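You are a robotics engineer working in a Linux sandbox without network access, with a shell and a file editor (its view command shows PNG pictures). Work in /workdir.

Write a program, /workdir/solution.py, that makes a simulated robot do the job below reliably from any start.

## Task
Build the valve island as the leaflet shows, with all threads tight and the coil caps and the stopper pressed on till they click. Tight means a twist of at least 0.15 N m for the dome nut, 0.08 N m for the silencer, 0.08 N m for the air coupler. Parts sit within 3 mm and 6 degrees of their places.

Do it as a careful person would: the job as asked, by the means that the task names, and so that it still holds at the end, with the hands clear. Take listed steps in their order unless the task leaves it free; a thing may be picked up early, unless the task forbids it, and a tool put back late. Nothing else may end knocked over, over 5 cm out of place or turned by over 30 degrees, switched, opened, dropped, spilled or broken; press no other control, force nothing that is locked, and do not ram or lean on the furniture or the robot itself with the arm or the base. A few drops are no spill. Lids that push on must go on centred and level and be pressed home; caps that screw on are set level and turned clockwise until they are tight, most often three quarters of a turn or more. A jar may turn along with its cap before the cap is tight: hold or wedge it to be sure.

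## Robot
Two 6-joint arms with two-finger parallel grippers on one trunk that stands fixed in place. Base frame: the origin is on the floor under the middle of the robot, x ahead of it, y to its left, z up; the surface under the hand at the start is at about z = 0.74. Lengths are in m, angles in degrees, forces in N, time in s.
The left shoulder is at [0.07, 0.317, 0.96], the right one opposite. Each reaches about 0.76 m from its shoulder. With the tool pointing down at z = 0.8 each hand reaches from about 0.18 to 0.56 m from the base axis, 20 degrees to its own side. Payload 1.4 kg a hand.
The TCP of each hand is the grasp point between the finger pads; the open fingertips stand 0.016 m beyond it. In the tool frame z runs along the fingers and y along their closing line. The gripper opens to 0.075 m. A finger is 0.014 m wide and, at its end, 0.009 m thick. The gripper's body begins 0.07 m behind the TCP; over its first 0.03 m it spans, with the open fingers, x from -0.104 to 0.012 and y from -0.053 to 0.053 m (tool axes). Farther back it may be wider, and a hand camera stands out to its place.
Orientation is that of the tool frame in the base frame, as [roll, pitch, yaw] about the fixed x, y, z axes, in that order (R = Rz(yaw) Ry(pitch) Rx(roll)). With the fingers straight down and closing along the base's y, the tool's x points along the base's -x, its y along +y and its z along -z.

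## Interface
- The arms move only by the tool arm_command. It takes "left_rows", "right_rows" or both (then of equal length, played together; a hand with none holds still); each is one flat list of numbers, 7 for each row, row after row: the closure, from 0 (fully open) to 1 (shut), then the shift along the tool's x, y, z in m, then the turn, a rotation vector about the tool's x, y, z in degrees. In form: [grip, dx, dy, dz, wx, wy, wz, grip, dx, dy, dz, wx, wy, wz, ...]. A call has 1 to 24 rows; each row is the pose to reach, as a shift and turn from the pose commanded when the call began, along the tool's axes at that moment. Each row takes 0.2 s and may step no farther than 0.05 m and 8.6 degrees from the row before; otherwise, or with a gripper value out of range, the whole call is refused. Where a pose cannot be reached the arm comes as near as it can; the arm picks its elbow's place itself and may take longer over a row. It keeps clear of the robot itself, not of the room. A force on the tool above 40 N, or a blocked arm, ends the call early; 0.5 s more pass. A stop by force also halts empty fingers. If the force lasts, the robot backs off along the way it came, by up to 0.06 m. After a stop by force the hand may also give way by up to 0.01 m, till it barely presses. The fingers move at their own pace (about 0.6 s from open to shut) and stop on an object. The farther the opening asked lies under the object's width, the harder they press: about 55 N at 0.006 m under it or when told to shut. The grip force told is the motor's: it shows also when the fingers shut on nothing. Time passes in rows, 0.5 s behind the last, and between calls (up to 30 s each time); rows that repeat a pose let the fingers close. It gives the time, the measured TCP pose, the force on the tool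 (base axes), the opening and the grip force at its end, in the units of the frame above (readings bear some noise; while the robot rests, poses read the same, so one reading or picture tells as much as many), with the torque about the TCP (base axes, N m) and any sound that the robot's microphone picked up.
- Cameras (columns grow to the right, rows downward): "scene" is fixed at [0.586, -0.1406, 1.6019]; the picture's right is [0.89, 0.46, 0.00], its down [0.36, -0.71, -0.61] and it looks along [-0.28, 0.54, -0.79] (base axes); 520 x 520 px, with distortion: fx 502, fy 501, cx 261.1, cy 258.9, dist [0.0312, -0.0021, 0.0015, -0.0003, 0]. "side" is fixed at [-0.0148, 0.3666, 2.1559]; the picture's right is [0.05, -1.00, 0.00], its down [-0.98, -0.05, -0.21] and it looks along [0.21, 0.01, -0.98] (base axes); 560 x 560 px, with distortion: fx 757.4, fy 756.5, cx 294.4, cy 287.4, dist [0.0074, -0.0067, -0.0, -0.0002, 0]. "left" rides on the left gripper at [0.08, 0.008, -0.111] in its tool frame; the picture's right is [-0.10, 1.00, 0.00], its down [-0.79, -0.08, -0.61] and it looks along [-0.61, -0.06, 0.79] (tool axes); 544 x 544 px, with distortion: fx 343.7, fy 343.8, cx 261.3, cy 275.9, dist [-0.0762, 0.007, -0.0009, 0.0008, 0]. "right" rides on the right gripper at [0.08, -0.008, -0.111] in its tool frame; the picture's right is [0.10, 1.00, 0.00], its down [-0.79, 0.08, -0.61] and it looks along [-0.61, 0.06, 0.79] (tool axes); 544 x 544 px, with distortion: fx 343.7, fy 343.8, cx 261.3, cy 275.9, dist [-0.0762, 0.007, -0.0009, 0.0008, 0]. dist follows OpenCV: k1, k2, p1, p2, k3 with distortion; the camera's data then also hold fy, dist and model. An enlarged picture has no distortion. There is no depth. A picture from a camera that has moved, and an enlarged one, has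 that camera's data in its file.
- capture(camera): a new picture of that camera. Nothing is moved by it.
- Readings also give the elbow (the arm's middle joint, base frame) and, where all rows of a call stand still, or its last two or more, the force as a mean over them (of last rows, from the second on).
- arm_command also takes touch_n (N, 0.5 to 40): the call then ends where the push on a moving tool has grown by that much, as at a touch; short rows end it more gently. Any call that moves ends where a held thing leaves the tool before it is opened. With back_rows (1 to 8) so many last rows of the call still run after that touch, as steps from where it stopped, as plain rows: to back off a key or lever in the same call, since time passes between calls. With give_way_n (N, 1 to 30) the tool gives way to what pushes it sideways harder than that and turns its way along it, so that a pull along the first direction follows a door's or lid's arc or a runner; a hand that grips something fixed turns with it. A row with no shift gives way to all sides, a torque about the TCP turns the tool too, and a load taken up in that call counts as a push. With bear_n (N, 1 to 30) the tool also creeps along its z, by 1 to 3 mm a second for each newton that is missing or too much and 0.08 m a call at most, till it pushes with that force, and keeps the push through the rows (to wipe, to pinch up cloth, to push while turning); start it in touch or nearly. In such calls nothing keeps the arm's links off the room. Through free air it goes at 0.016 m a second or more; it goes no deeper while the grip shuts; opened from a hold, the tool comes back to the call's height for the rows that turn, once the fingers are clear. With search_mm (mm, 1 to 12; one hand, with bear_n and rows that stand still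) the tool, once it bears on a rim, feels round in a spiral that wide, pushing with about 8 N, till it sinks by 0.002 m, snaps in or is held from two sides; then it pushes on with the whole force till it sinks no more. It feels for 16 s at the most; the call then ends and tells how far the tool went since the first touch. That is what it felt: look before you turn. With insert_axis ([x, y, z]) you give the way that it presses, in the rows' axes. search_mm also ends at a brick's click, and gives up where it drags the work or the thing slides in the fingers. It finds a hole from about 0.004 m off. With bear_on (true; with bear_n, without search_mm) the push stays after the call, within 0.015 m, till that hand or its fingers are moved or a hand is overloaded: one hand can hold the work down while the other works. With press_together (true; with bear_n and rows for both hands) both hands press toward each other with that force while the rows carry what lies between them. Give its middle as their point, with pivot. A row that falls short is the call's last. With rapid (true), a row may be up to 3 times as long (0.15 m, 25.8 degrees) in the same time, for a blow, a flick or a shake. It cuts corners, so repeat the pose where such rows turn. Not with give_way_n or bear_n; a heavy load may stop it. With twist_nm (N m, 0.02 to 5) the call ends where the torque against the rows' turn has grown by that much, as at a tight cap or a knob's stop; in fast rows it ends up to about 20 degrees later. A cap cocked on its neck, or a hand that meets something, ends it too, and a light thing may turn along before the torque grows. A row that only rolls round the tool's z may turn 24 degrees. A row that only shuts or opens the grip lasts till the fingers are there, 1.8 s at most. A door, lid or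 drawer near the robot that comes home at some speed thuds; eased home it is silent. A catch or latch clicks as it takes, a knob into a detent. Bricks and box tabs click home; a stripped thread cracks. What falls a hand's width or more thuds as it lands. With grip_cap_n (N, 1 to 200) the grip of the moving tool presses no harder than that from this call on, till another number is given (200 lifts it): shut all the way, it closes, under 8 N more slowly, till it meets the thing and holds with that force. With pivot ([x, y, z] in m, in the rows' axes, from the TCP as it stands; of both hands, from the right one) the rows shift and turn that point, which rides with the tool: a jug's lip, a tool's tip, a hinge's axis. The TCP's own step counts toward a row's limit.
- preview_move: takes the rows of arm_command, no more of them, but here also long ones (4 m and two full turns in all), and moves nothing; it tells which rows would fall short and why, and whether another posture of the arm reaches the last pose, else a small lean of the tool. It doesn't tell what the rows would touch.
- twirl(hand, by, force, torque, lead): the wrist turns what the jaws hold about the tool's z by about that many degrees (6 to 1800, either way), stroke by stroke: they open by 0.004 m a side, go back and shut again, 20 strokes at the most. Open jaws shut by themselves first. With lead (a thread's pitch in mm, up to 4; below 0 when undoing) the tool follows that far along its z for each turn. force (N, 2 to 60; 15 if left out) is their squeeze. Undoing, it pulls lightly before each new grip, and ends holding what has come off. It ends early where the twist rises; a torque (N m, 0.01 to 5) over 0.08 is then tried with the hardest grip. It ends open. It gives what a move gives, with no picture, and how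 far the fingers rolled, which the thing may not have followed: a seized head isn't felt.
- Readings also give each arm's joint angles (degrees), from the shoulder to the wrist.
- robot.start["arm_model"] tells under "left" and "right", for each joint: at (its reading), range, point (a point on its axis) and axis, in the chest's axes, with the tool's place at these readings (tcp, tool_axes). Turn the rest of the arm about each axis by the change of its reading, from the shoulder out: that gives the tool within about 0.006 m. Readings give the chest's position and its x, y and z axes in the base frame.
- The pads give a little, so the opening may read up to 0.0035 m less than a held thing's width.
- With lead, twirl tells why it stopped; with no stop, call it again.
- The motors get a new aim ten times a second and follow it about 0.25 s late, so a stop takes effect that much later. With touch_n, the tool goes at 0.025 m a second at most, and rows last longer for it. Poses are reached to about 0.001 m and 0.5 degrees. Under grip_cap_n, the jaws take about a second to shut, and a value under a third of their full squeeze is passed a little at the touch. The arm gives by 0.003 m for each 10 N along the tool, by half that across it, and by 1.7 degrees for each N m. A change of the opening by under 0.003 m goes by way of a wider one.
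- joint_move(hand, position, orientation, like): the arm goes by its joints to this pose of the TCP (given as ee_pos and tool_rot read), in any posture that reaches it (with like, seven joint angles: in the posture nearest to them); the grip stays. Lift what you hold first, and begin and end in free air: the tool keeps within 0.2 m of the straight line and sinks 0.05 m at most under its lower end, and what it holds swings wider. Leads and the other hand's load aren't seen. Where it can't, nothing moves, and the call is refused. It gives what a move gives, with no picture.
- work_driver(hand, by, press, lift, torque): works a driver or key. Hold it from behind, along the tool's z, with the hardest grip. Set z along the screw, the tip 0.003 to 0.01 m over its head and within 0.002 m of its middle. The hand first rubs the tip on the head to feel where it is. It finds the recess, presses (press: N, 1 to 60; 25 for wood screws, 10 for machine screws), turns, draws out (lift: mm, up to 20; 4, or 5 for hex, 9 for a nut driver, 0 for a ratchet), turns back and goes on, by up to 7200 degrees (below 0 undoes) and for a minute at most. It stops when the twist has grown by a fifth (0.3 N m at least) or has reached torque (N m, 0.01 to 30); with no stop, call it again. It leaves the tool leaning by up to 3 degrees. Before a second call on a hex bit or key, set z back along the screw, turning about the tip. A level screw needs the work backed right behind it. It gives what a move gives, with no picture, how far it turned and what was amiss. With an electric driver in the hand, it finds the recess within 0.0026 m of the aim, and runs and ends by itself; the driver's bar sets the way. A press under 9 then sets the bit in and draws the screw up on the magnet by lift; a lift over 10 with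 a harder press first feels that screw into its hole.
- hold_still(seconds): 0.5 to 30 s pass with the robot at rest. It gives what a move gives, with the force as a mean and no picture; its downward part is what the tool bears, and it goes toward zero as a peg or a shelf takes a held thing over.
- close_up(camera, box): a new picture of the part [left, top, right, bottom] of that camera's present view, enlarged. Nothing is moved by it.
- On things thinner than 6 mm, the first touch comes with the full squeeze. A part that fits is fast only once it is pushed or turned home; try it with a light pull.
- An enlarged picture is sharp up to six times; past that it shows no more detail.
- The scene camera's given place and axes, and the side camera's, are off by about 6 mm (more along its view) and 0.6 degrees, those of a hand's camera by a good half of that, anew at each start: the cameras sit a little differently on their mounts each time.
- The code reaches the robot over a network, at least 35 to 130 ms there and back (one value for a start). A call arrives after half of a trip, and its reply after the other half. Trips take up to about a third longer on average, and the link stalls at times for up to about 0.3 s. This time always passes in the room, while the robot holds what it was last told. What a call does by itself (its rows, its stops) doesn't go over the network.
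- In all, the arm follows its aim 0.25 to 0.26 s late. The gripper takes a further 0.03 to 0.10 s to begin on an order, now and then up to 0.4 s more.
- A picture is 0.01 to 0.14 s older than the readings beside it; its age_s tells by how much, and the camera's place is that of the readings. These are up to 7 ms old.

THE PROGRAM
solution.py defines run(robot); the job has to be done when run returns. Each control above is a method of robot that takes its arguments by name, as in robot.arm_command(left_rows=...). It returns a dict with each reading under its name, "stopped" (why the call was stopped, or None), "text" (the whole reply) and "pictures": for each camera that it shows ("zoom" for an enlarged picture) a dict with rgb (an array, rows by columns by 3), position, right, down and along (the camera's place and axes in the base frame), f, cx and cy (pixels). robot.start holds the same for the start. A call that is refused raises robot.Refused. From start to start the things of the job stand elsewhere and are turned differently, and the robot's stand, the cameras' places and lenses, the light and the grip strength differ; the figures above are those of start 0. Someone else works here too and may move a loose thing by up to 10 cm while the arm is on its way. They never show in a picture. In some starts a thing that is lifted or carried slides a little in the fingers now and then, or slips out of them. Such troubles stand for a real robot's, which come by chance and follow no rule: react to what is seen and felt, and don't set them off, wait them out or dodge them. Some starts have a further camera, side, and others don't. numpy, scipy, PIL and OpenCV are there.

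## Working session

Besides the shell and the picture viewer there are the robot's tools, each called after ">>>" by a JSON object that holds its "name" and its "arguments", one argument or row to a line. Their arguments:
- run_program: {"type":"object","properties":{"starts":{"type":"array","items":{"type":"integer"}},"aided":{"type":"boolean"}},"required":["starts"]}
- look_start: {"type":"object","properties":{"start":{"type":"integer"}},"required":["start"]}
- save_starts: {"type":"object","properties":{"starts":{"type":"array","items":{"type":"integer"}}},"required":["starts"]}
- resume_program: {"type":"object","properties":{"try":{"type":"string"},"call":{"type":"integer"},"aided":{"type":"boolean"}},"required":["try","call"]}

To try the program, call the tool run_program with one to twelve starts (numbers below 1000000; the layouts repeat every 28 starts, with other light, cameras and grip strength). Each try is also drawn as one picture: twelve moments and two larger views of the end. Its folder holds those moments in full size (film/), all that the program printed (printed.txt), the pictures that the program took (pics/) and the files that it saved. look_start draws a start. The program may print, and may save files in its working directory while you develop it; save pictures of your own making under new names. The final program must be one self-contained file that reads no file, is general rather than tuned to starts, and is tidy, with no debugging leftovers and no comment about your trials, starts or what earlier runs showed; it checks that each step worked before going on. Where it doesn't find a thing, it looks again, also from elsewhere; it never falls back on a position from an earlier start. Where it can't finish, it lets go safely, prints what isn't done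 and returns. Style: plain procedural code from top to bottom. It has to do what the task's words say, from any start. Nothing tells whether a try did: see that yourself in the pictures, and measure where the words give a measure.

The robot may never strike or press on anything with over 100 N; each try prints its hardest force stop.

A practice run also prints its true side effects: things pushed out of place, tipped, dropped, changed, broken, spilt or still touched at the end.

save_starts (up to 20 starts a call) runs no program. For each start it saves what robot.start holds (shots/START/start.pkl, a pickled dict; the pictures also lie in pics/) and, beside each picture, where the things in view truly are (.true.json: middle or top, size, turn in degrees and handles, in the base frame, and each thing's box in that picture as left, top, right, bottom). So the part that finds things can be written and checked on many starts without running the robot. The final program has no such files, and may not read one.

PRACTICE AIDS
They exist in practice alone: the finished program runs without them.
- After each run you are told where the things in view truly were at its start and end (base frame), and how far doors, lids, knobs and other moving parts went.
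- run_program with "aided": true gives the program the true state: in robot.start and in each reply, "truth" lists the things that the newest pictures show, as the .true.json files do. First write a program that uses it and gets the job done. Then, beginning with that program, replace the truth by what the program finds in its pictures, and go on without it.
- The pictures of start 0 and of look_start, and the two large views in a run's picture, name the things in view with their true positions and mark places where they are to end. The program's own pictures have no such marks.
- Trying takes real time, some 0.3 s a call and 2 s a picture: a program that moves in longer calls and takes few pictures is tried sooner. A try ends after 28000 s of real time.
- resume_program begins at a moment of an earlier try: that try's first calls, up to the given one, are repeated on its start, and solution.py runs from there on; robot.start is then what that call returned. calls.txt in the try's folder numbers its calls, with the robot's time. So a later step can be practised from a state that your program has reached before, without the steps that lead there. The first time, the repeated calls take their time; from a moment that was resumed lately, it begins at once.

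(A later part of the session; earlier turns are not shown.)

```bash
cd /workdir; cat src/g_finding.py src/h_looking.py
```

```text
# ---------------------------------------------------------------- finding things

WANTED = {"gasket": 3, "valve": 3, "bar": 1, "nut": 2, "coil": 3, "cap": 3, "silencer": 2, "coupler": 1, "stopper": 1}
SUPPORTS = {"long rest": 6 * MM, "wide rest": 6 * MM, "holder": 16 * MM, "manifold": PLATE * MM}
SEARCH_ORDER = (("long rest", "wide rest", "holder", "driver"),
                ("gasket", "valve", "coil", "cap", "silencer", "coupler", "stopper"), ("gasket", "cap", "nut", "bar"))


def table_colour(view, places):
    """The commonest of the brighter colours at some places on the table."""
    pixels = pixels_of(view, places)
    pixels = pixels[in_sight(view, pixels)].astype(int)
    if len(pixels) < 150:
        return None
    colours = cv2.blur(view.rgb, (3, 3))[pixels[:, 1], pixels[:, 0]].astype(float) + 1
    logs = np.log(colours)
    features = np.c_[logs.mean(1) / 0.2, np.diff(logs) / 0.02]
    near = norm(features[:, None] - features[::7]) < 1
    bright = logs[::7].mean(1) > np.percentile(logs.mean(1), 90) - 0.6
    return np.median(colours[near[:, (near.sum(0) * bright).argmax()]], 0)


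def resting(shape, up, yaw=0.0):
    """A model's pose with one of its own directions up, its lowest point at height 0."""
    R = turn(2, yaw) @ Rotation.align_vectors([UP], [up / norm(up)])[0].as_matrix()
    return pose(R, [0, 0, -(shape.corners @ R[2]).min()])


def resting_poses(kind):
    """Groups of poses, one group for each way that a thing may stand or lie."""
    shape = MODELS[kind]
    step = np.clip(9 * MM / shape.radius, 5 * DEG, 20 * DEG)
    groups = []
    for up in [UP, *shape.lying][kind == "driver":]:
        repeats = shape.symmetry if abs(up[2]) == 1 or kind == "bar" else 1
        yaws = np.arange(0, 2 * np.pi / repeats - 1e-6, step) if repeats else [0]
        groups.append([spun(resting(shape, up), yaw, np.zeros(3)) for yaw in yaws])
    return groups


RESTING = {kind: resting_poses(kind) for kind in MODELS}


def middle_of(thing):
    return apply(thing.pose, MODELS[thing.kind].middle)


def support_levels(view, pixel, things):
    """The heights at which something seen at a pixel may stand."""
    levels = []
    for thing in things:
        if thing.kind in SUPPORTS:
            own = apply(inverse(thing.pose), on_level(view, pixel, TABLE + SUPPORTS[thing.kind] + 5 * MM)[0])
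            if (abs(own[:2]) < MODELS[thing.kind].corners[:, :2].max(0) + 5 * MM).all():
                levels.append(TABLE + SUPPORTS[thing.kind])
    return [TABLE] + levels


def snap_to_edges(view, thing, things, doubt):
    """Refines a thing's pose on the edges in a view, and gives their quality; doubt is along and about the base axes."""
    shape, to_camera = MODELS[thing.kind], inverse(view.pose)
    middle = middle_of(thing)
    centre, per_metre = pixels_of(view, middle), view.f[0] / norm(middle - view.pose[:3, 3])
    half = 1.6 * (shape.radius + 5 * MM) * per_metre + 10
    scale = min(np.clip(45 / shape.radius, 1.4 / MM, 3 / MM) / per_metre, 2.0)
    patch = cut_out(view, np.maximum(centre - half, 0), np.minimum(centre + half, len(view.rgb)), scale)
    near = [(to_camera @ t.pose, MODELS[t.kind].solids) for t in things
            if t.kind != "leaflet" and norm(middle_of(t) - middle) < shape.radius + MODELS[t.kind].radius + 0.04]
    T = to_camera @ thing.pose
    prior = np.linalg.inv(spread_about(thing.pose, middle, doubt))
    fit = fit_edges(patch, T, shape.solids, near, prior, T, np.clip(1.2 * MM * per_metre * scale, 2, 4))
    if fit is None:
        return 0.0
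    thing.pose = view.pose @ fit.pose
    return fit.quality


def explain_blob(view, kind, stuff, pixel, things):
    """The best pose of one kind of thing for a blob of one of its stuffs, with its rating, or None."""
    shape = MODELS[kind]
    marks = [s for s in shape.solids if s.stuff == stuff]
    anchor = np.average([s.middle for s in marks], 0, [s.radius ** 2 for s in marks])
    reach = 7 * MM + 0.35 * max(s.radius for s in marks)
    middle = on_level(view, pixel, TABLE + anchor[2])[0]
    patch = evidence_near(view, shape, middle, reach, things, norm(anchor - shape.middle) + 6 * MM)
    found = []
    for level in [TABLE] if kind in SUPPORTS else support_levels(view, pixel, things):
        for k, group in enumerate(RESTING[kind]):
            at = on_level(view, pixel, level + apply(group[0], anchor)[2])[0]
            score, T = match(patch, shape, [moved(T, at - apply(T, anchor)) for T in group], reach, [0, 0, 0, 0], 0)
            found.append(Record(score=score, pose=T, odds=(0.93 if k else 1) * (1 if level == TABLE else 0.98)))
    found.sort(key=lambda guess: -guess.score * guess.odds)
    results = []
    for guess in [g for g in found[:2] if g.score > 0.75 * found[0].score > 0 or kind == "coupler"]:
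        T = match(patch, shape, [guess.pose], 2 * MM, [0, 0, 0, 6 * MM / shape.radius], 14)[1]
        rating = judge(patch, shape, T)
        if rating.fit < 0.4 or rating.spill > 0.5:
            continue
        trials = [(T, [2 * MM, 2 * MM, 0.3 * MM, 0.005, 0.005, 3 * MM / shape.radius], guess.odds)]
        if kind in WANTED and crowded(Record(kind=kind, pose=T), things):
            leaning = match(patch, shape, [T], 2 * MM, [6 * MM, *[min(8 * MM / shape.radius, 0.2)] * 3], 60)[1]
            trials.append((leaning, np.r_[2 * MM, 2 * MM, 3 * MM, [min(5 * MM / shape.radius, 0.15)] * 3], 0.85 * guess.odds))
        for T, doubt, odds in trials:
            thing = Record(kind=kind, pose=T, seat=None)
            thing.edges = snap_to_edges(view, thing, things, doubt)
            thing.rating = judge(patch, shape, thing.pose)
            results += [] if mere_shade(thing, things) else [(merit(thing) * odds, thing)]
    return max(results, key=lambda result: result[0])[1] if results else None


def convincing(rating, edges=0.5):
    """Whether the colours and the edges together bear a thing out."""
    return rating.seen > 0.3 and rating.spill < 0.3 and edges > 0.28 and rating.fit + 0.7 * (edges - 0.5) > 0.62 + 0.15 * (1 - rating.seen)


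def merit(thing):
    return np.sqrt(max(thing.rating.worth, 400)) * thing.rating.fit * thing.edges ** 3


def mere_shade(thing, things):
    """Whether what was taken for the bar is the shaded side of the holder or the manifold."""
    sides = [columns_of(t) for t in things if t.kind in ("holder", "manifold")]
    line = apply(thing.pose, np.linspace([-70, 0, 4], [70, 0, 4], 9) * MM) + 4 * MM * UP
    return thing.kind == "bar" and bool(sides) and (gap_to(np.vstack(sides), line) < 6 * MM).mean() > 0.7


def rate(view, thing, others, reach=0.0):
    """Judges a thing in a view, after sliding it by up to reach onto its colours."""
    shape = MODELS[thing.kind]
    patch = evidence_near(view, shape, middle_of(thing), reach + 2 * MM, others)
    T = match(patch, shape, [thing.pose], reach, [0, 0, 0, 0], 0)[1] if reach else thing.pose
    return judge(patch, shape, T), T


def blobs(view, codes, stuff, things, bench):
    """Middles of the blobs of one stuff that lie on the table and that no known thing explains."""
    least = 400 if stuff in ("wood", "slate", "rubber") else 150 if stuff == "black" else 14
    known = paint_things(view, things)
    fits = FITS[STUFFS[stuff], codes]
    kernel = np.ones((3, 3), np.uint8)
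    explained = cv2.dilate(((known > 0) & (FITS[known, codes] > 0.2 * fits)).astype(np.uint8), kernel)
    explained |= cv2.dilate((known == STUFFS[stuff]).astype(np.uint8), kernel, iterations=2)
    explained |= paint_things(view, [t for t in things if t.kind == "leaflet"])
    mask = cv2.morphologyEx(((fits > 0.45) & (explained == 0) & (view.hidden == 0)).astype(np.uint8), cv2.MORPH_OPEN, kernel)
    _, _, boxes, middles = cv2.connectedComponentsWithStats(mask)
    for area, pixel in zip(boxes[1:, 4], middles[1:]):
        place = on_level(view, pixel, TABLE + 0.01)[0]
        per_metre = view.f[0] / norm(place - view.pose[:3, 3])
        x, y, _ = apply(inverse(bench), place)
        if least < area / (per_metre * MM) ** 2 < 16000 and abs(x) < 0.62 and -0.2 < y < 0.42:
            yield pixel


def discover(view, things, bench):
    """New things that a view shows, besides the known ones; a blob that two like parts share takes two rounds."""
    codes = colour_codes(cv2.blur(view.rgb, (3, 3)), view.table)
    new = []
    for kinds in SEARCH_ORDER:
        guesses = []
        for stuff in sorted({MODELS[kind].sign[0] for kind in kinds}):
            for pixel in blobs(view, codes, stuff, things + new, bench):
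                guesses += [explain_blob(view, kind, stuff, pixel, things + new) for kind in kinds if stuff in MODELS[kind].sign]
        for guess in sorted((g for g in guesses if g and convincing(g.rating, g.edges)), key=lambda g: -merit(g)):
            guess.rating = rate(view, guess, things + new)[0]
            if convincing(guess.rating, guess.edges) and guess.rating.seen > (0.55 if view.hand else 0.3):
                new.append(guess)
    return new


def plate_places(view, middle, reach):
    """Poses, best first, at which a plate of the manifold's size stands out from the table within reach of a place."""
    cell_size = 5 * MM
    marks = np.arange(-reach - 0.16, reach + 0.16, cell_size)
    places = np.stack(np.meshgrid(middle[0] + marks, middle[1] + marks, [TABLE + PLATE * MM]), -1)[:, :, 0]
    pixels = pixels_of(view, places)
    codes = colour_codes(sample(cv2.blur(view.rgb, (5, 5)), pixels), view.table)
    votes = np.tanh(LOG_FITS[STUFFS["alu"], codes] - LOG_FITS[STUFFS["table"], codes] + 0.5) * (FITS[STUFFS["alu"], codes] > 0.05)
    votes = (np.maximum(votes, -0.3) * in_sight(view, pixels)).astype(np.float32)
    near = (norm((places - middle)[..., :2]) < reach).astype(np.uint8)
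    x, y = np.meshgrid(*[np.arange(-34, 35) * cell_size] * 2)
    peaks = []
    for yaw in np.arange(0, 180, 3) * DEG:
        outside = np.maximum(abs(x * np.cos(yaw) + y * np.sin(yaw)) - 0.135, abs(y * np.cos(yaw) - x * np.sin(yaw)) - 0.042)
        kernel = np.where(outside < 0, 1, -1.0 * ((outside > 0.008) & (outside < 0.035))).astype(np.float32)
        _, height, _, (i, j) = cv2.minMaxLoc(cv2.filter2D(votes, -1, kernel, borderType=cv2.BORDER_CONSTANT), near)
        peaks.append((height, pose(turn(2, yaw), [*places[j, i, :2], TABLE])))
    poses = [T for _, T in sorted(peaks, key=lambda peak: -peak[0])]
    return [T for k, T in enumerate(poses) if all(norm((T - other)[:3, 3]) > 0.03 for other in poses[:k])]


def find_manifold(view, middle, reach, error, things=()):
    """The manifold within reach of a place, with the quality of its edges; the camera may be off by the angle error."""
    shape, to_camera = MODELS["manifold"], inverse(view.pose)
    prior = np.diag(np.array([0.02, 0.02, 0.3 * error, error, error, 0.1]) ** -2.0)
    best = Record(quality=0.0)
    for place in plate_places(view, middle, reach)[:4]:
        patch = evidence_near(view, shape, place[:3, 3], 0.025, things)
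        for T in (place, spun(place, np.pi)):
            T = to_camera @ match(patch, shape, [T], 0.02, [0.2 * error, 0.7 * error, 0.7 * error, 2 * DEG], 30)[1]
            for blur in (7, 4):
                fit = fit_edges(view, T, shape.solids, [], prior, T, blur)
                if fit is not None and fit.support > 100:
                    T, best = fit.pose, max(best, fit, key=lambda fit: fit.quality)
        if best.quality > 0.7:
            break
    return Record(kind="manifold", pose=view.pose @ best.pose, seat=np.eye(4), quality=best.quality) if best.quality > 0.5 else None


def bench_of(work):
    """The manifold's frame, turned so that y points away from the robot."""
    return work if work[0, 1] > 0 else spun(work, np.pi)


def find_leaflet(view, things):
    """The leaflet stands beyond the work and faces it; it is told from the wall by the table before its foot."""
    work = things[0].pose
    away = work[:3, 1] * np.sign(work[0, 1])
    heading = np.arctan2(away[1], away[0]) - np.pi / 2
    along = np.linspace(-0.2, 0.2, 41)[:, None] * [1, 0, 0]
    paper = np.vstack([along + [0, 0.15 * k, 0.26 * k] for k in (0.02, 0.05, 0.3, 0.6, 0.95)])
    table = np.vstack([along + [0, y, 0] for y in (-0.008, -0.02)]
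                      + [[[x, y, 0] for x in (-0.22, -0.24, 0.22, 0.24) for y in np.linspace(-0.01, 0.02, 6)]])
    poses = np.array([pose(turn(2, heading), work[:3, 3]) @ pose(turn(2, angle * DEG), [x, y, 0]) for angle in range(-24, 25, 3)
                      for x in np.arange(-0.16, 0.161, 0.01) for y in np.arange(0.24, 0.42, 0.008)])
    codes = colour_codes(cv2.blur(view.rgb, (5, 5)), view.table)
    votes = np.tanh(LOG_FITS[STUFFS["white"], codes] - LOG_FITS[STUFFS["table"], codes]) * (view.hidden == 0)
    scores = 0
    for points, sign in ((paper, 1), (table, -2)):
        pixels = pixels_of(view, points @ poses[:, :3, :3].transpose(0, 2, 1) + poses[:, None, :3, 3])
        scores = scores + sign * (sample(votes.astype(np.float32), pixels) * in_sight(view, pixels)).sum(1)
    return Record(kind="leaflet", pose=poses[scores.argmax()], seat=None)


# ---------------------------------------------------------------- things as obstacles

def columns_of(thing):
    """Upright columns that hold a thing: x, y, cosine and sine of the turn, half sizes, rounding, top, bottom."""
    solids, T = MODELS[thing.kind].solids, thing.pose
    if thing.kind == "leaflet":
        solids = [block(-211, 211, 150 * k / 8, 220, 0, 260 * (k + 1) / 8, "white") for k in range(8)]
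    columns = []
    for solid in solids:
        corners = apply(T, solid.corners)
        if solid.round is not None and abs(T[2, 2]) > 0.99:
            columns.append([*corners.mean(0)[:2], 1, 0, 0, 0, solid.round[2:].max(), corners[:, 2].max(), 0])
            continue
        (x, y), (w, h), angle = cv2.minAreaRect((corners[:, :2] / MM).astype(np.float32))
        columns.append([x * MM, y * MM, np.cos(angle * DEG), np.sin(angle * DEG), w * MM / 2, h * MM / 2, 0, corners[:, 2].max(), 0])
    return np.array(columns)


def gap_to(columns, points):
    """How far each point is from the nearest column."""
    dx, dy = points[..., :1] - columns[:, 0], points[..., 1:2] - columns[:, 1]
    a = abs(dx * columns[:, 2] + dy * columns[:, 3]) - columns[:, 4]
    b = abs(dy * columns[:, 2] - dx * columns[:, 3]) - columns[:, 5]
    aside = np.hypot(np.maximum(a, 0), np.maximum(b, 0)) + np.minimum(np.maximum(a, b), 0) - columns[:, 6]
    beyond = np.maximum(points[..., 2:] - columns[:, 7], columns[:, 8] - points[..., 2:])
    return np.maximum(aside, beyond).min(-1, initial=1.0)


def crowded(thing, things):
    """Whether a thing lies so near another that it may rest on it."""
    others = [columns_of(t) for t in things if t is not thing and t.kind != "leaflet"]
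    corners = apply(thing.pose, MODELS[thing.kind].corners)
    points = np.vstack([corners + (corners[::-1] - corners) * k for k in np.linspace(0, 0.5, 8)]) * [1, 1, 0]
    return bool(others) and gap_to(np.vstack(others), points).min() < 2 * MM


# ---------------------------------------------------------------- taking pictures

SCENE_ZOOM = 3
FINE = 5 / MM


def hide_robot(cell, view, own=None):
    """Masks the platform and the arms in a view, and the gripper of the hand that took it."""
    for tile in PLATFORM_TILES:
        if apply(inverse(view.pose), tile.corners)[:, 2].min() > 0.01:
            paint(view.hidden, view, tile, np.eye(4), 1)
    for hand, arm in cell.arms.items():
        if hand == own:
            mask = paint(np.zeros_like(view.hidden), view, model(gripper(arm.width)), tool_pose(cell, hand), 1)
            view.hidden |= cv2.dilate(mask, np.ones((3, 3), np.uint8), iterations=int(view.f[0] / 170))
            continue
        centres, radii = arm_balls(hand, arm.q)
        seen = apply(inverse(view.pose), centres)
        for point, pixel, radius in zip(seen, project(view, seen), radii):
            if point[2] > 0.3 * norm(point):
                cv2.circle(view.hidden, tuple(int(n) for n in pixel), int(radius * view.f[0] / point[2]), 1, -1)


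def allow_for_exposure(view, things):
    """Scales a view's table colour to the brightness of the table and the plate in it."""
    small = cut_out(view, np.zeros(2), np.array(view.hidden.shape, float), 0.2)
    known, shade = paint_things(small, things), shades(small.rgb, view.table)
    plate = known == STUFFS["alu"]
    grey = (small.hidden == 0) & (abs(shade[..., 1:]) < 0.7).all(-1) & ((known == 0) | plate) & (shade[..., 0] > -0.7)
    if grey.sum() > 500:
        view.table = view.table * np.exp(np.percentile((shade[..., 0] - 0.25 * plate)[grey], 65))


def bench_colour(cell, view):
    """The table's colour in a view, from the places round the manifold, or None."""
    places = table_places(cell.bench, (-0.4, 0.4), (-0.09, 0.25), 0.01)
    return table_colour(view, places[gap_to(obstacles(cell, cell.things[1:]), places) > 0.02])


def shoot(cell, hand, middle=None, radius=0.0):
    """A picture from a hand's camera: its whole view, or an enlarged one of a ball."""
    arm, lens = cell.arms[hand], cell.lenses[hand]
    if middle is None:
        view = view_of(cell.robot.capture(camera=hand)["pictures"][hand])
    else:
        size = len(lens.rgb)
        seen = apply(inverse(camera_pose(cell, hand)), middle)
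        half = np.clip(radius * lens.f[0] * norm(seen) / max(seen[2], 0.02) ** 2, size / 12, size / 2)
        centre = np.clip(project(lens, seen), half, size - half)
        view = view_of(cell.robot.close_up(camera=hand, box=[*map(float, centre - half), *map(float, centre + half)])["pictures"]["zoom"])
    view.pose, view.hand = camera_pose(cell, hand), hand
    hide_robot(cell, view, hand)
    colour = bench_colour(cell, view) if middle is None else None
    lens.tables += [] if colour is None else [colour]
    colours = np.array(lens.tables or cell.lenses["scene"].tables)
    view.table = np.median(colours / colours.mean(1)[:, None], 0) * np.median(colours.mean(1))
    if colour is not None:
        view.table *= np.clip(colour.mean() / view.table.mean(), 0.7, 1.4)
    else:
        allow_for_exposure(view, cell.things)
    return view


def piece_together(lens, tiles):
    """Joins enlarged pictures; each has its own exposure, and is matched to the others where they overlap."""
    size = (SCENE_ZOOM * len(lens.rgb),) * 2
    f, c = lens.f[[0, 0]] * SCENE_ZOOM, lens.c * SCENE_ZOOM
    rgb, filled = np.zeros((*size, 3), np.float16), np.zeros(size, bool)
    gain = 1.0
    for tile in sorted(tiles, key=lambda tile: norm(tile.c - len(tile.rgb) / 2)):
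        warp = np.c_[np.diag(f / tile.f), c - f / tile.f * tile.c]
        colours = cv2.warpAffine(tile.rgb, warp, size)
        inside = cv2.warpAffine(np.pad(np.ones(np.array(tile.hidden.shape) - 4, np.uint8), 2), warp, size, flags=cv2.INTER_NEAREST) > 0
        shared = inside & filled & (colours[..., 1] > 40) & (colours[..., 1] < 225)
        if shared.sum() > 200:
            gain = np.median(rgb[shared, 1].astype(np.float32) / colours[shared, 1])
        rgb[inside & ~filled] = colours[inside & ~filled] * gain
        filled |= inside
    return Record(pose=lens.pose, rgb=np.minimum(rgb + 0.5, 255).astype(np.uint8), hidden=(~filled).astype(np.uint8),
                  f=f, c=c, dist=np.zeros(5), hand=None)


def scene_view(cell, places):
    """One large picture from the scene camera, pieced together from enlarged ones that show the places."""
    lens = cell.lenses["scene"]
    size = len(lens.rgb)
    side = size / SCENE_ZOOM + 5
    pixels = pixels_of(lens, places)
    pixels = pixels[in_sight(lens, pixels)]
    steps = lambda span: np.linspace(span.min(), max(span.max() - side, span.min()), int(np.ptp(span) / (side - 5)) + 1)
    tiles = []
    for top in steps(pixels[:, 1]):
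        span = pixels[(pixels[:, 1] >= top) & (pixels[:, 1] <= top + side), 0]
        for left in steps(span) if len(span) else ():
            corner = np.minimum([left, top], size - side)
            reply = cell.robot.close_up(camera="scene", box=[*map(float, corner), *map(float, corner + side)])
            tiles.append(view_of(reply["pictures"]["zoom"]))
    view = piece_together(lens, tiles)
    hide_robot(cell, view)
    view.table = bench_colour(cell, view)
    lens.tables.append(view.table)
    return view


def table_places(T, xs, ys, step=0.02):
    """A grid of points on the table, in the frame T."""
    grid = np.stack(np.meshgrid(np.arange(xs[0], xs[1] + MM, step), np.arange(ys[0], ys[1] + MM, step), [0]), -1)
    return apply(T, grid.reshape(-1, 3))


# ---------------------------------------------------------------- measuring

def likely_poses(shape, T, doubt):
    """Poses strewn along those main axes of a pose's doubt that are too wide for one fit to edges."""
    size = np.repeat([1, min(shape.radius, 0.05)], 3)
    spreads, axes = np.linalg.eigh(doubt * np.outer(size, size))
    return [T @ shift(k * np.sqrt(spread) * axis / size) for spread, axis in zip(spreads, axes.T)
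            if spread > (1.5 * MM) ** 2 for k in (-1.6, -0.8, 0.8, 1.6)]


def colour_guess(view, shape, T, others, shifts, turns):
    """The pose near T whose colours fit best; shifts and turns (about the base axes) tell how far off T may be."""
    reach = 3 * shifts + 1.5 * turns.max() * min(shape.radius, 0.05)
    patch = evidence_near(view, shape, apply(T, shape.middle), reach, others)
    step = max(3 * MM / shape.radius, 2 * DEG)
    n = int(2.5 * turns[2] / step) if shape.symmetry != ROUND else 0
    starts = [spun(T, k * step, apply(T, shape.middle)) for k in range(-n, n + 1)]
    return match(patch, shape, starts, reach, [min(shifts, 0.01), *np.minimum(turns, [0.15, 0.15, step])], 40)[1]


def measure(cell, view, shape, place, others=(), least=0.4, count=None):
    """Finds a model in a hand's picture near the pose place(x), and corrects the filter by it.

    Gives the edge fit, or None where its quality is under least. With count, only so many solids are sought.
    """
    def seen(x):
        return inverse(camera_pose(cell, view.hand, x)) @ place(x)

    def fit_from(start, error):
        scale = 6 / (error * per_metre)
        start = to_camera @ start
        if scale < 0.8 and not count:
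            small = cut_out(view, np.zeros(2), np.array(view.hidden.shape, float), scale)
            start = getattr(fit_edges(small, start, shape.solids, bodies, prior, expected, 6), "pose", start)
        return fit_edges(view, start, shape.solids, bodies, prior, expected, np.clip(error * per_metre, 2, 7), count)

    view.pose = camera_pose(cell, view.hand)
    to_camera = inverse(view.pose)
    T, expected, doubt = place(cell.x), seen(cell.x), doubt_of(cell, seen)
    prior, per_metre = np.linalg.inv(doubt), view.f[0] / max(norm(apply(expected, shape.middle)), 0.14)
    bodies = [(to_camera @ t.pose, MODELS[t.kind].solids) for t in others if in_front(view, t)]
    shifts = np.sqrt(np.diag(doubt)[:3].max())
    turns = np.sqrt(np.diag(T[:3, :3] @ doubt[3:, 3:] @ T[:3, :3].T))
    error = shifts + 0.5 * turns.max() * min(shape.radius, 0.05)
    fits = [fit_from(T, min(error, 2 * MM + 0.01 * shape.radius))]
    if count and error > 1.5 * MM:
        fits += [fit_from(moved(T, view.pose[:3, :2] @ step * 1.3 * shifts), error) for step in itertools.product(range(-2, 3), repeat=2)]
    elif error > 2.5 * MM:
        fits.append(fit_from(colour_guess(view, shape, T, others, shifts, turns), 0.6 * MM + 0.015 * shape.radius))
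        if max(fit.quality if fit else 0 for fit in fits) < least + 0.2:
            fits += [fit_from(start, 1.5 * MM) for start in likely_poses(shape, T, doubt)]
    fit = max(filter(None, fits), key=lambda fit: fit.quality, default=None)
    if fit is None or fit.quality < least or learn_fit(cell, seen, fit, 45) > 45:
        return None
    view.pose = camera_pose(cell, view.hand)
    refresh(cell)
    return fit


def in_front(view, thing):
    """Whether a thing may show in a view."""
    seen, radius = apply(inverse(view.pose), middle_of(thing)), MODELS[thing.kind].radius
    border = 1.5 * radius * view.f[0] / max(seen[2], 0.01)
    pixel = project(view, seen)
    return thing.kind != "leaflet" and seen[2] > -radius and (pixel > -border).all() and (pixel < len(view.rgb) + border).all()


def refresh(cell):
    """Puts the manifold, and all that is mounted on it, where the filter has it."""
    for thing in cell.things:
        if thing.seat is not None:
            thing.pose = manifold_pose(cell) @ thing.seat


def remodel(cell):
    """Joins the manifold and the parts that sit square on it into one model."""
    cell.work = model([placed(solid, t.seat) for t in cell.things if t.seat is not None and t.kind not in THREADED
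                       for solid in MODELS[t.kind].solids], sign=["blue"])
    refresh(cell)


def measure_manifold(cell, view):
    """Finds the manifold, with all that sits square on it, in a hand's picture."""
    others = [t for t in cell.things if t.seat is None or t.kind in THREADED]
    return measure(cell, view, cell.work, lambda x: manifold_pose(cell, x), others, 0.5)


def find_work(cell, view):
    """Measures the manifold, allowing for ever larger shifts if it isn't where it was."""
    for doubt in (0, 3 * MM, 12 * MM):
        loosen_manifold(cell, doubt)
        if measure_manifold(cell, view):
            return
    raise RuntimeError("the manifold is not where it was")


def measure_fingers(cell, hand):
    """Shows the filter where the fingertips stand in the hand's picture."""
    width = cell.arms[hand].width
    view = shoot(cell, hand, apply(tool_pose(cell, hand), np.array([0, 0, 8 * MM])), width / 2 + 0.018)
    view.hidden[:] = 0
    return measure(cell, view, model(gripper(width)), lambda x: tool_pose(cell, hand, x), count=2)
```

```bash
cd /workdir; cat dev/rig.py dev/exp13.py dev/ed.py dev/plan2.py dev/build.py dev/lg.sh; cat src/e_calibration.py
```

```text
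# development wrapper: logs calls, keeps pictures with their cameras, saves checkpoints
import os;os.environ['OMP_NUM_THREADS']=os.environ['OPENBLAS_NUM_THREADS']='1'
import sys,time,pickle,json,traceback,copy
sys.path.insert(0,'/workdir/dev')
import numpy as np,cv2,types
cv2.setNumThreads(1)
import build
prog=types.ModuleType('prog');sys.modules['prog']=prog;SRC=build.source();open('prog_used.py','w').write(SRC);exec(compile(SRC,os.path.abspath('prog_used.py'),'exec'),prog.__dict__)
from prog import *
np.set_printoptions(precision=2,suppress=True,linewidth=200)
LOG=open('log.txt','w');T0=time.time()
G=types.SimpleNamespace(calls=0,clock=0,truth=None,n=0,last=None)
def log(*a):
    print('[%d %.0f/%.0f/%.0f]'%(G.calls,G.clock,time.time()-T0,time.process_time()),*a,file=LOG);LOG.flush()
class Proxy:
    def __init__(s,r):s.r=r;s.start=r.start;s.Refused=r.Refused;G.truth=r.start.get('truth');s.f=open('texts.txt','w')
    def __getattr__(s,n):
        f=getattr(s.r,n)
        def call(**k):
            try:r=f(**k)
            finally:G.calls+=1
            G.clock=r.get('clock',G.clock);G.truth=r.get('truth') or G.truth;G.last=r
            print(G.calls,n,{a:(len(b)//7 if 'rows' in a and isinstance(b,list) else b) for a,b in k.items()},'\n',r['text'] if n not in('capture','close_up') else '',file=s.f);s.f.flush()
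            if r.get('stopped'):log('  STOP',n,r['stopped'])
            if 'heard:' in r['text']:log('  HEARD',r['text'].partition('heard:')[2].partition('\n')[0])
            return r
        return call
def keep(name,obj):pickle.dump(obj,open(name+'.pkl','wb'))
def snap(cell):
    c=copy.copy(cell);c.robot=None;return c
def pack(v):
    u=copy.copy(v);u.rgb=cv2.imencode('.jpg',v.rgb,[1,97,cv2.IMWRITE_JPEG_SAMPLING_FACTOR,cv2.IMWRITE_JPEG_SAMPLING_FACTOR_444])[1];u.hidden=cv2.imencode('.png',v.hidden)[1];return u
def light(cell):
    c=snap(cell);c.work=None;c.lenses={k:Record(**{**vars(l),'rgb':np.zeros((len(l.rgb),1,3),np.uint8),'hidden':np.zeros((len(l.rgb),1),np.uint8)}) for k,l in c.lenses.items()};return c
def hook(name):
    def deco(w):
        f=getattr(prog,name);g=lambda *a,**k:w(f,*a,**k);setattr(prog,name,g);globals()[name]=g;return g
    return deco
DRIVES=open('drives.pkl','wb');os.makedirs('m',exist_ok=True)
NAME={id(m):k for k,m in MODELS.items()}
@hook('fit_edges')
def _(f,*a,**k):
    r=f(*a,**k)
    if r is not None and (getattr(G,'fit',None) is None or r.quality>G.fit.quality):G.fit=r
    return r
@hook('learn_fit')
def _(f,*a,**k):
    G.strain=f(*a,**k);return G.strain
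@hook('measure')
def _(f,cell,view,shape,place,*a,**k):
    G.n+=1;G.fit=None;G.strain=-1;name='work' if shape is cell.work else NAME.get(id(shape),'fingers');before=inverse(camera_pose(cell,view.hand))@place(cell.x)
    keep('m/%03d'%G.n,dict(cell=light(cell),view=pack(view),name=name,others=a[0] if a else k.get('others',()),call=G.calls))
    r=f(cell,view,shape,place,*a,**k);after=inverse(camera_pose(cell,view.hand))@place(cell.x);d=unshift(inverse(before)@after)
    im=view.rgb[:,:,::-1].copy();im[view.hidden>0]=im[view.hidden>0]*.8+[40,0,0]
    if G.fit is not None:
        for p in project(view,apply(G.fit.pose,G.fit.edges.points)):cv2.circle(im,tuple(int(round(x*16)) for x in p),12,(0,0,255) if r is None else (255,0,255),-1,cv2.LINE_AA,4)
    cv2.imwrite('m/%03d_%s.jpg'%(G.n,name),im)
    log('  measure',G.n,name,'OK' if r else 'FAIL','q %.2f sup %d strain %.1f'%((G.fit.quality,G.fit.support,G.strain) if G.fit else (0,0,0)),'moved',d[:3]/MM,d[3:]/DEG)
    return r
@hook('drive')
def _(f,cell,hand,rows,*a,**k):
    arm=cell.arms[hand];b=dict(hand=hand,q0=arm.q,aim0=arm.aim,lag0=arm.lag.copy(),lean0=arm.lean,t0=cell.clock,rows=[(r.q,r.push) for r in rows],opt=k,load=len(arm.load))
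    r=f(cell,hand,rows,*a,**k);pickle.dump(dict(b,q1=arm.q,aim1=arm.aim,lag1=arm.lag.copy(),t1=cell.clock,extra=cell.extra,F=arm.force),DRIVES);DRIVES.flush();e=(forward(hand,arm.q)-forward(hand,rows[-1].q))[:3,3]
    log('  drive',hand,len(rows),k or '','err',e/MM,'dq',(arm.q-rows[-1].q)/DEG,'F',arm.force,'Mz %.2f'%arm.moment[2],'w %.1f'%(arm.width/MM),'z %.1f'%((tool_pose(cell,hand)[2,3]-TABLE)/MM),'T' if cell.extra>SETTLING_TIME else '');return r
def guarded(f):
    def run(robot):
        try:f(Proxy(robot))
        except Exception:log(traceback.format_exc());print(traceback.format_exc()[-600:])
        log('end')
    return run
def checkpoint(name,cell,**k):
    keep('ck_'+name,dict(cell=snap(cell),calls=G.calls,**k));log('CHECKPOINT',name,G.calls)
def restore(robot,path):
    d=pickle.load(open('/workdir/runs/'+path+'.pkl','rb'));d['cell'].robot=robot;d['cell'].clock=robot.start['clock']-time.process_time();G.calls=d['calls'];return Record(**d)
def brief(cell,plan):
    e=seat_error(cell,plan.seat);arm=cell.arms[plan.hand]
    return 'off %s %s F %s M %s w %.1f'%(e[:3]/MM,e[3:]/DEG,arm.force,arm.moment,arm.width/MM)
def pl(p):return 'plan %s %s cost %.1f site %s tilt %.0f %s'%(p.thing.kind,p.hand,p.cost,p.grasp.site.point/MM,np.arccos(-p.grasp.taken[2,2])/DEG,'relay' if p.spot is not None else '') if p else 'no plan'

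START=int(os.getcwd().split('start')[-1]) if 'start' in os.getcwd() else 0
def where(t):return '%s %s up %s'%(t.kind,np.round(t.pose[:3,3]/MM-[0,0,740]),t.pose[2,:3])
@hook('plan_move')
def _(f,cell,*a,**k):
    p=f(cell,*a,**k);log(pl(p),where(p.thing) if p else '');return p
@hook('work_on')
def _(f,cell,seat):
    log('WORK',seat.kind,seat.pose[:2,3]/MM);G.seat=seat
    try:return f(cell,seat)
    except Exception as e:
        log('MISHAP',repr(e),'in',[x.name for x in traceback.extract_tb(e.__traceback__) if x.name not in('_','<lambda>')][1:]);keep('mishap%d'%G.calls,light(cell));raise
@hook('enter')
def _(f,cell,plan,*a):
    G.plan=plan;G.looks=0;r=f(cell,plan,*a);log('ENTERED',plan.thing.kind,'tries',G.looks//2,brief(cell,plan));return r
@hook('look_at_seat')
def _(f,cell,*a,**k):
    r=f(cell,*a,**k);G.looks+=1;log('  seat',brief(cell,G.plan));return r
@hook('check_seat')
def _(f,cell,hand,thing,*a):
    seat=pose(thing.seat[:3,:3],a[0].pose[:3,3])
    try:return f(cell,hand,thing,*a)
    finally:e=seat_error(cell,seat);log('CHECK',thing.kind,e[:3]/MM,e[3:]/DEG,'manifold',cell.x[MANIFOLD]/[MM,MM,DEG])
@hook('shut_on')
def _(f,cell,hand,thing,place):
    o=cell.arms[hand].width;d=(inverse(tool_pose(cell,hand))@thing.pose)
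    try:return f(cell,hand,thing,place)
    finally:log('  shut',thing.kind,'from %.1f to %.1f (%.1f)'%(o/MM,cell.arms[hand].width/MM,place.width/MM),'site in tool',apply(d,place.point)/MM)
@hook('take_stock')
def _(f,cell,view,*a):
    old=list(cell.things);G.stock=getattr(G,'stock',0)+1;keep('stock%02d'%G.stock,dict(cell=light(cell),view=pack(view)));r=f(cell,view,*a)
    gone=[t for t in old if all(t is not u for u in cell.things)];new=[t for t in cell.things if all(t is not u for u in old)]
    log('STOCK',G.stock,view.hand,'gone',[where(t) for t in gone],'new',[where(t) for t in new] if len(new)<9 else len(new),'missing',{k:n-sum(t.kind==k for t in cell.things) for k,n in WANTED.items() if n!=sum(t.kind==k for t in cell.things)});return r
@hook('plan_stroke')
def _(f,cell,*a):
    r=f(cell,*a);log(' stroke',r.hand,'angle %.0f tilt %.0f w %.0f'%(r.angle/DEG,np.arccos(-r.grip[2,2])/DEG,r.site.width/MM),'manifold',cell.x[MANIFOLD]/[MM,MM,DEG]);return r
@hook('turn_held')
def _(f,cell,hand,thing,*a,**k):
    T=tool_pose(cell,hand);r=f(cell,hand,thing,*a,**k);d=unshift(tool_pose(cell,hand)@inverse(T))[5];d=d if d<.5 else d-2*np.pi;thing.total=getattr(thing,'total',0)-d
    e=seat_error(cell,thing.seat);log(' turned %.0f total %.0f'%(-d/DEG,thing.total/DEG),'twist %.2f'%a[-1],r,'off',e[:3]/MM,e[3:5]/DEG,'F',cell.arms[hand].force,'M',cell.arms[hand].moment,'w %.1f'%(cell.arms[hand].width/MM));return r
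@hook('start_thread')
def _(f,cell,hand,thing):
    G.pull=tool_pose(cell,hand)[2,3];return f(cell,hand,thing)
@hook('let_go')
def _(f,cell,hand,thing):
    if getattr(G,'pull',None):log(' PULL rose %.1f'%((tool_pose(cell,hand)[2,3]-G.pull)/MM),'F',cell.arms[hand].force);G.pull=None
    return f(cell,hand,thing)
def opening(robot):
    cell=new_cell(robot);get_bearings(cell);search(cell,survey(cell),lambda:all(shortfall(cell,kind)<=0 for kind in itertools.chain(*SEARCH_ORDER)),8);keep('opening',light(cell));log('OPENED');return cell
from rig import *
@guarded
def run(robot):
    cell=opening(robot)
    todo=[STEPS[6][:1],STEPS[7]+STEPS[8],STEPS[2]+STEPS[3][:1]][[23,11,13,14,15,22].index(START)%3]
    for s in todo:
        for k in range(4):
            try:
                if not is_done(cell,s) and G.clock<750:work_on(cell,s)
            except RuntimeError:recover(cell)
import glob,re
def sub(old,new,count=1):
    hits=[f for f in sorted(glob.glob('/workdir/src/*.py')) if old in open(f).read()]
    assert len(hits)==1,(len(hits),old[:80])
    s=open(hits[0]).read();assert count==0 or s.count(old)==count,(s.count(old),old[:80]);open(hits[0],'w').write(s.replace(old,new))
def put(code,after=None):
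    """replace a top-level function (or add it after another one)"""
    code=code.strip('\n')+'\n';name=re.match(r'def (\w+)',code).group(1)
    for f in sorted(glob.glob('/workdir/src/*.py')):
        s=open(f).read();m=re.search(r'^def %s\(.*?(?=\n\n\n\S|\Z)'%(after or name),s,re.S|re.M)
        if m:
            old=m.group(0);tail='\n' if old.endswith('\n') else ''
            new=(old.rstrip('\n')+'\n\n\n' if after else '')+code.rstrip('\n')+tail
            open(f,'w').write(s[:m.start()]+new+s[m.end():]);return
    raise Exception('no '+name)
def drop(name):
    for f in sorted(glob.glob('/workdir/src/*.py')):
        s=open(f).read();m=re.search(r'\n\n^def %s\(.*?(?:\n(?=\n\n\S)|\Z)'%name,s,re.S|re.M)
        if m:open(f,'w').write(s[:m.start()]+s[m.end():]);return
    raise Exception('no '+name)
from util import *
def load(k):
    cell=pickle.load(open(f'/workdir/dev/inv/{k}.pkl','rb'))
    fix=truth(k)[0].pose@inverse(cell.things[0].pose)
    for t in cell.things:t.pose=fix@t.pose
    set_manifold(cell,cell.things[0].pose,MM);cell.bench=fix@cell.bench
    for t in truth(k)[1:]:
        if shortfall(cell,t.kind)>0 and all(norm((middle_of(t)-middle_of(u))[:2])>.025 for u in cell.things if u.kind==t.kind):cell.things.append(t)
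    return cell
def one(k):
    cell=load(k);s='';t0=time.time();M=cell.things[0].pose;n=0
    for st in STEPS:
        for seat in st:
            c=loose_parts(cell,seat.kind)
            if not c:
                cell.things.append(Record(kind=seat.kind,pose=M@seat.pose,seat=seat.pose));s+=' ?'+seat.kind;continue
            for i in range(4):
                p=plan_move(cell,c,seat)
                if p is None:t=c[0];s+=' %s--(%.2f,%.2f)'%(seat.kind,*t.pose[:2,3]);break
                t=p.thing
                if p.cost>(8 if p.spot is None else 16) or t.kind!=seat.kind:s+=' %s%s%s%.0f'%(t.kind,'' if p.spot is None else '>',p.hand[0].upper(),p.cost)
                if p.spot is None:break
                t.pose=p.spot;n+=1
            t.seat=seat.pose;t.pose=M@seat.pose
    return '%d %d relays %.0fs'%(k,n,time.time()-t0)+s
if __name__=='__main__':
    from multiprocessing import Pool
    for r in Pool(2).imap(one,[int(a) for a in sys.argv[1:]] or range(28)):print(r,flush=True)
import glob
def source(): return ''.join(open(f).read() for f in sorted(glob.glob('/workdir/src/*.py')))
def build(path='/workdir/dev/prog.py'): open(path,'w').write(source())
if __name__=='__main__': build()
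#!/bin/bash
# lg.sh run from [n] : short log
sed -n "/$2/,\$p" /workdir/runs/$1/log.txt | cut -d']' -f2- | grep -v -E "${4:-^   drive|OK q 0.[5-9]}" | sed 's/  */ /g; s/\[ /[/g' | cut -c1-170 | head -${3:-60}


# ---------------------------------------------------------------- where the arms and the work truly are
#
# One Kalman filter holds the errors of both arms and their cameras, the manifold's place,
# and the pose of the one part being handled (in the base frame, or in the tool's once it is held).

OFFSET, FLEX, SLACK, MOUNT, DRIFT, JITTER = (slice(k, k + 6) for k in range(0, 36, 6))
STAND = slice(36, 39)
ARM_STATE = {"left": slice(0, 39), "right": slice(39, 78)}
MANIFOLD, PART = slice(78, 81), slice(81, 87)
DRIFT_SIZE = np.array([0.08, 0.08, 0.1, 0.15, 0.15, 0.15]) * DEG
JITTER_SIZE = 0.045 * DEG
ARM_DOUBT = np.r_[np.full(6, 2.2 * DEG), np.array([0.01, 0.1, 0.15, 0.6, 0.6, 0.01]) * DEG, np.full(6, 0.05 * DEG),
                  np.full(3, 2.5 * MM), np.full(3, 0.35 * DEG), DRIFT_SIZE, np.full(6, JITTER_SIZE), np.array([1, 1, 2.5]) * MM]
ARM_USUAL = np.r_[np.zeros(12), np.array([0.1, 0.08, 0.05, 0.05, 0.08, 0.08]) * DEG, np.zeros(21)]


def camera_mount(hand):
    """The camera's nominal pose in the tool frame."""
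    side = SIDE[hand]
    R = np.array([[-0.0974 * side, -0.7869, -0.6094], [0.9952, -0.077 * side, -0.0597 * side], [0, -0.6123, 0.7906]])
    u, _, vt = np.linalg.svd(R)
    return pose(u @ vt, [0.0804, 0.0078 * side, -0.1114])


def joint_error(x, hand, q, lean):
    """True joint angles less those read; lean tells which way each joint last turned."""
    own = x[ARM_STATE[hand]]
    return own[OFFSET] + own[FLEX] * weight_torque(q) - own[SLACK] * lean + own[DRIFT] + own[JITTER]


def tool_pose(cell, hand, x=None, q=None):
    x, arm = cell.x if x is None else x, cell.arms[hand]
    q = arm.q if q is None else q
    return moved(forward(hand, q + joint_error(x, hand, q, arm.lean)), x[ARM_STATE[hand]][STAND])


def camera_in_tool(cell, hand, x=None):
    return cell.arms[hand].mount @ shift((cell.x if x is None else x)[ARM_STATE[hand]][MOUNT])


def camera_pose(cell, hand, x=None):
    return tool_pose(cell, hand, x) @ camera_in_tool(cell, hand, x)


def manifold_pose(cell, x=None):
    dx, dy, angle = (cell.x if x is None else x)[MANIFOLD]
    return cell.manifold_start @ pose(turn(2, angle), [dx, dy, 0])


def part_pose(cell, x=None):
    x = cell.x if x is None else x
    T = cell.part_start @ shift(x[PART])
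    return T if cell.holder is None else tool_pose(cell, cell.holder, x) @ T


def joints_for(cell, hand, T, lean=0.0):
    """The joint readings at which the tool truly stands at T (one pose or many)."""
    T = T.copy()
    T[..., :3, 3] -= cell.x[ARM_STATE[hand]][STAND]
    true = backward(hand, T)
    x = cell.x.copy()
    x[ARM_STATE[hand]][JITTER] = 0
    q = true - joint_error(x, hand, true, lean)
    q = true - joint_error(x, hand, q, lean)
    q[..., 2] = np.where(true[..., 2] > 14 * DEG, q[..., 2], 0)
    return q


def restart(cell, where, covariance):
    cell.x[where] = 0
    cell.P[where, :] = cell.P[:, where] = 0
    cell.P[where, where] = covariance


def set_manifold(cell, T, doubt):
    cell.manifold_start = pose(turn(2, np.arctan2(T[1, 0], T[0, 0])), [T[0, 3], T[1, 3], TABLE])
    restart(cell, MANIFOLD, np.diag([doubt, doubt, doubt / 0.15]) ** 2)


def loosen_manifold(cell, doubt):
    cell.P[MANIFOLD, MANIFOLD] += np.diag([doubt, doubt, doubt / 0.1]) ** 2


def set_part(cell, T, doubt):
    """Starts to follow a part that is not held; doubt is given along and about the base axes."""
    to_own = np.kron(np.eye(2), T[:3, :3].T)
    cell.part_start, cell.holder = T, None
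    restart(cell, PART, to_own @ np.diag(doubt) ** 2 @ to_own.T)


def reframe_part(cell, holder):
    """Hands the followed part over to a hand's frame, or back to the base frame."""
    def in_new_frame(x):
        return part_pose(cell, x) if holder is None else inverse(tool_pose(cell, holder, x)) @ part_pose(cell, x)
    start = in_new_frame(cell.x)
    change = np.eye(len(cell.x))
    change[PART] = slope(lambda x: unshift(inverse(start) @ in_new_frame(x)), cell.x)
    cell.P = change @ cell.P @ change.T
    cell.part_start, cell.holder = start, holder
    cell.x[PART] = 0


def loosen_part(cell, frame, doubt):
    """Admits that the part may have moved by about doubt along and about the axes of a frame, given in the base frame."""
    own = inverse(part_pose(cell)) @ frame
    A = slope(lambda x: unshift(own @ shift(x) @ inverse(own)), np.zeros(6)) * doubt
    cell.P[PART, PART] += A @ A.T


def age_calibration(cell, hand, travel):
    """After a move the errors that belong to one posture fade, and new ones come."""
    first = ARM_STATE[hand].start
    for where, keep, size in ((DRIFT, np.exp(-travel / (50 * DEG)), DRIFT_SIZE), (JITTER, np.exp(-travel / (0.3 * DEG)), np.full(6, JITTER_SIZE))):
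        k = np.arange(where.start, where.stop) + first
        cell.x[k] *= keep
        cell.P[k, :] *= keep
        cell.P[:, k] *= keep
        cell.P[k, k] += size ** 2 * (1 - keep ** 2)


def learn(cell, misfit, H, pull=0.0, limit=np.inf):
    """Corrects the filter so that misfit(x) comes near zero, weighted by H, unless that strains it beyond limit."""
    x = cell.x
    for attempt in range(2):
        A = slope(misfit, x)
        gain = np.linalg.inv(np.eye(len(H)) + H @ A @ cell.P @ A.T)
        gap = misfit(x) + A @ (cell.x - x)
        x = cell.x + cell.P @ A.T @ gain @ (pull - H @ gap)
    strain = gap @ gain @ H @ gap
    if strain < limit:
        P = cell.P - cell.P @ A.T @ gain @ H @ A @ cell.P
        cell.x, cell.P = x, (P + P.T) / 2
    return strain


def doubt_of(cell, place):
    """Covariance of a pose that depends on the filter's state, in that pose's own frame."""
    back = inverse(place(cell.x))
    A = slope(lambda x: unshift(back @ place(x)), cell.x)
    return A @ cell.P @ A.T


def learn_fit(cell, place, fit, limit=np.inf):
    """Takes in an edge fit; place(x) is the pose in the camera's frame that the filter expects."""
    middle = fit.edges.points.mean(0)
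    size = np.sqrt((norm(fit.edges.points - middle) ** 2).mean())
    ray = middle - inverse(fit.pose)[:3, 3]
    floor = np.diag(np.r_[np.full(3, 0.1 * MM), np.full(3, 0.15 * MM / size + 0.05 * DEG)]) ** 2
    floor[:3, :3] += np.outer(ray, ray) * (0.1 * MM / size) ** 2
    about = slope(lambda x: unshift(pose(p=middle) @ shift(x) @ pose(p=-middle)), np.zeros(6))
    soften = np.linalg.inv(np.eye(6) + fit.H @ about @ floor @ about.T)
    back = inverse(fit.pose)
    return learn(cell, lambda x: unshift(back @ place(x)), soften @ fit.H, soften @ fit.pull, limit)
```

```bash
cd /workdir; ls runs/028*; sed -n '/WORK stopper/,$p' runs/028_start11/log.txt | cut -d']' -f2- | sed 's/  */ /g; s/\[ /[/g' | cut -c1-190 | sed -n '/ENTERED/,$p' | head -50; grep -h "HEARD" runs/0*/log.txt | sed 's/.*HEARD//; s/[0-9.]//g' | sort | uniq -c
```

```text
runs/028_start11:
calls.txt
drives.pkl
film
film.png
log.txt
m
opening.pkl
pics
printed.txt
prog_used.py
solution.py
stock01.pkl
texts.txt

runs/028_start13:
calls.txt
drives.pkl
film
film.png
log.txt
m
mishap112.pkl
opening.pkl
pics
printed.txt
prog_used.py
solution.py
stock01.pkl
stock02.pkl
stock03.pkl
stock04.pkl
stock05.pkl
stock06.pkl
stock07.pkl
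stock08.pkl
stock09.pkl
stock10.pkl
stock11.pkl
stock12.pkl
texts.txt

runs/028_start14:
calls.txt
drives.pkl
film
film.png
log.txt
m
mishap117.pkl
mishap154.pkl
opening.pkl
pics
printed.txt
prog_used.py
solution.py
stock01.pkl
stock02.pkl
stock03.pkl
stock04.pkl
texts.txt

runs/028_start15:
calls.txt
drives.pkl
film
film.png
log.txt
m
opening.pkl
pics
printed.txt
prog_used.py
solution.py
stock01.pkl
texts.txt

runs/028_start22:
calls.txt
drives.pkl
film
film.png
log.txt
m
opening.pkl
pics
printed.txt
prog_used.py
solution.py
stock01.pkl
texts.txt

runs/028_start23:
calls.txt
drives.pkl
film
film.png
log.txt
m
opening.pkl
pics
printed.txt
prog_used.py
solution.py
stock01.pkl
texts.txt
 ENTERED stopper tries 1 off [-0.09 0.43 6.99] [-0.68 0.14 -0.01] F [-0.5 0. 0.8] M [0.04 0.02 0.03] w 13.5
 drive right 6 {'free': False} err [-1.78 0.9 3.4 ] dq [0.16 -0.14 -0.66 1.17 0.2 -0.02] F [1.2 1.2 11.1] Mz 0.00 w 13.5 z 53.5 
 drive right 5 {'free': False} err [-2.54 1.12 1.64] dq [0.13 -0.05 -0.36 0.77 0.5 -0.12] F [1.2 1.1 17.7] Mz -0.01 w 13.5 z 50.8 
 drive right 5 {'free': False} err [-6.32 -0.31 -2.07] dq [0.31 0.13 0.14 0.77 0.61 -0.26] F [0.3 2.2 22.9] Mz 0.00 w 13.5 z 48.1 
 drive right 6 {'free': False} err [-7.84 -2.23 -4. ] dq [0.26 0.07 0.7 0.57 0.71 -0.17] F [0.1 2.5 24.2] Mz -0.02 w 13.5 z 46.9 
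 drive right 4 {'free': False} err [5.5 2.86 8.69] dq [-0.07 -1.09 0.05 -0.72 -0.5 0.17] F [-0.14 -0.29 4.53] Mz -0.03 w 13.5 z 55.4 
 drive right 4 err [0.04 -0.3 -1.3 ] dq [0.09 -0.2 0.71 -0.81 -0.3 0.1 ] F [0.3 -0.7 -1.5] Mz 0.00 w 30.3 z 85.3 
 measure 55 work OK q 0.68 sup 414 strain 1.3 moved [-1.16 0.49 0.56] [0.03 -0.01 0.24]
 measure 56 stopper OK q 0.89 sup 74 strain 1.4 moved [0.31 -0.81 1.27] [-0.05 0.05 0. ]
 CHECK stopper [-0.29 0.85 1.15] [-0.02 -0.07 -0. ] manifold [-1.16 -16.56 -3.09]
 WORK stopper [-118. 22.]
 stroke right angle 10 tilt 0 w 15 manifold [-1.16 -16.56 -3.09]
 drive right 10 err [-2.98 -1.21 -2.68] dq [0.15 0.31 0.09 0.39 0.04 -0.09] F [0.2 -0.6 0. ] Mz 0.03 w 39.2 z 74.3 
 measure 57 work OK q 0.69 sup 311 strain 1.4 moved [0.29 0.76 -0.01] [0.08 0.02 -0.09]
 drive right 6 err [1.34 0. 1.96] dq [-0.1 0.1 -0.64 0.54 -0.07 0.01] F [0.6 -0.3 0.4] Mz 0.03 w 39.2 z 57.0 
 shut stopper from 39.2 to 13.6 (15.0) site in tool [0.67 1.14 11.47]
 drive right 4 {'free': False} err [-1.35 -0.51 -2.63] dq [0.08 0.12 0.4 -0.29 -0.01 -0.07] F [1. 1.6 9.7] Mz 0.00 w 13.4 z 53.3 
 drive right 4 {'free': False} err [-2.48 0.62 -4.68] dq [0.2 0.32 0.5 -0.58 0.19 -0.09] F [1.5 1.4 13.8] Mz 0.01 w 13.4 z 51.3 
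 drive right 5 {'free': False} err [-2.57 0.42 -5.47] dq [0.19 0.31 0.7 -0.78 0.2 -0.1 ] F [0.3 -0.2 12.6] Mz -0.02 w 13.4 z 51.2 
 drive right 5 {'free': False} err [-4.21 -0.57 -8.25] dq [0.19 -0.13 2.2 -1.98 0.4 -0.11] F [2.1 3. 22.5] Mz -0.07 w 13.4 z 47.9 
 HEARD snap
 drive right 4 {'free': False} err [1.76 0.73 5.87] dq [0.04 -0.98 0.45 -0.31 -0.4 0.07] F [0.77 0.09 4.27] Mz 0.00 w 13.4 z 53.9 
 HEARD pop
 drive right 4 err [1.06 0.15 -2.8 ] dq [-0.09 -0.27 1.14 -1.42 0.01 0.02] F [0.1 -0.7 -1.4] Mz 0.02 w 30.3 z 76.8 
 measure 58 work OK q 0.77 sup 339 strain 0.6 moved [0.03 -0.24 0.03] [-0.12 0.01 -0.02]
 measure 59 stopper OK q 0.89 sup 73 strain 1.5 moved [0.43 -0.66 1.19] [-0.88 -0.39 0.01]
 CHECK stopper [-0.42 0.68 1.08] [0.82 0.36 0. ] manifold [-0.81 -16.44 -3.19]
 end
      1   pop
      3   snap
      3   thud
```

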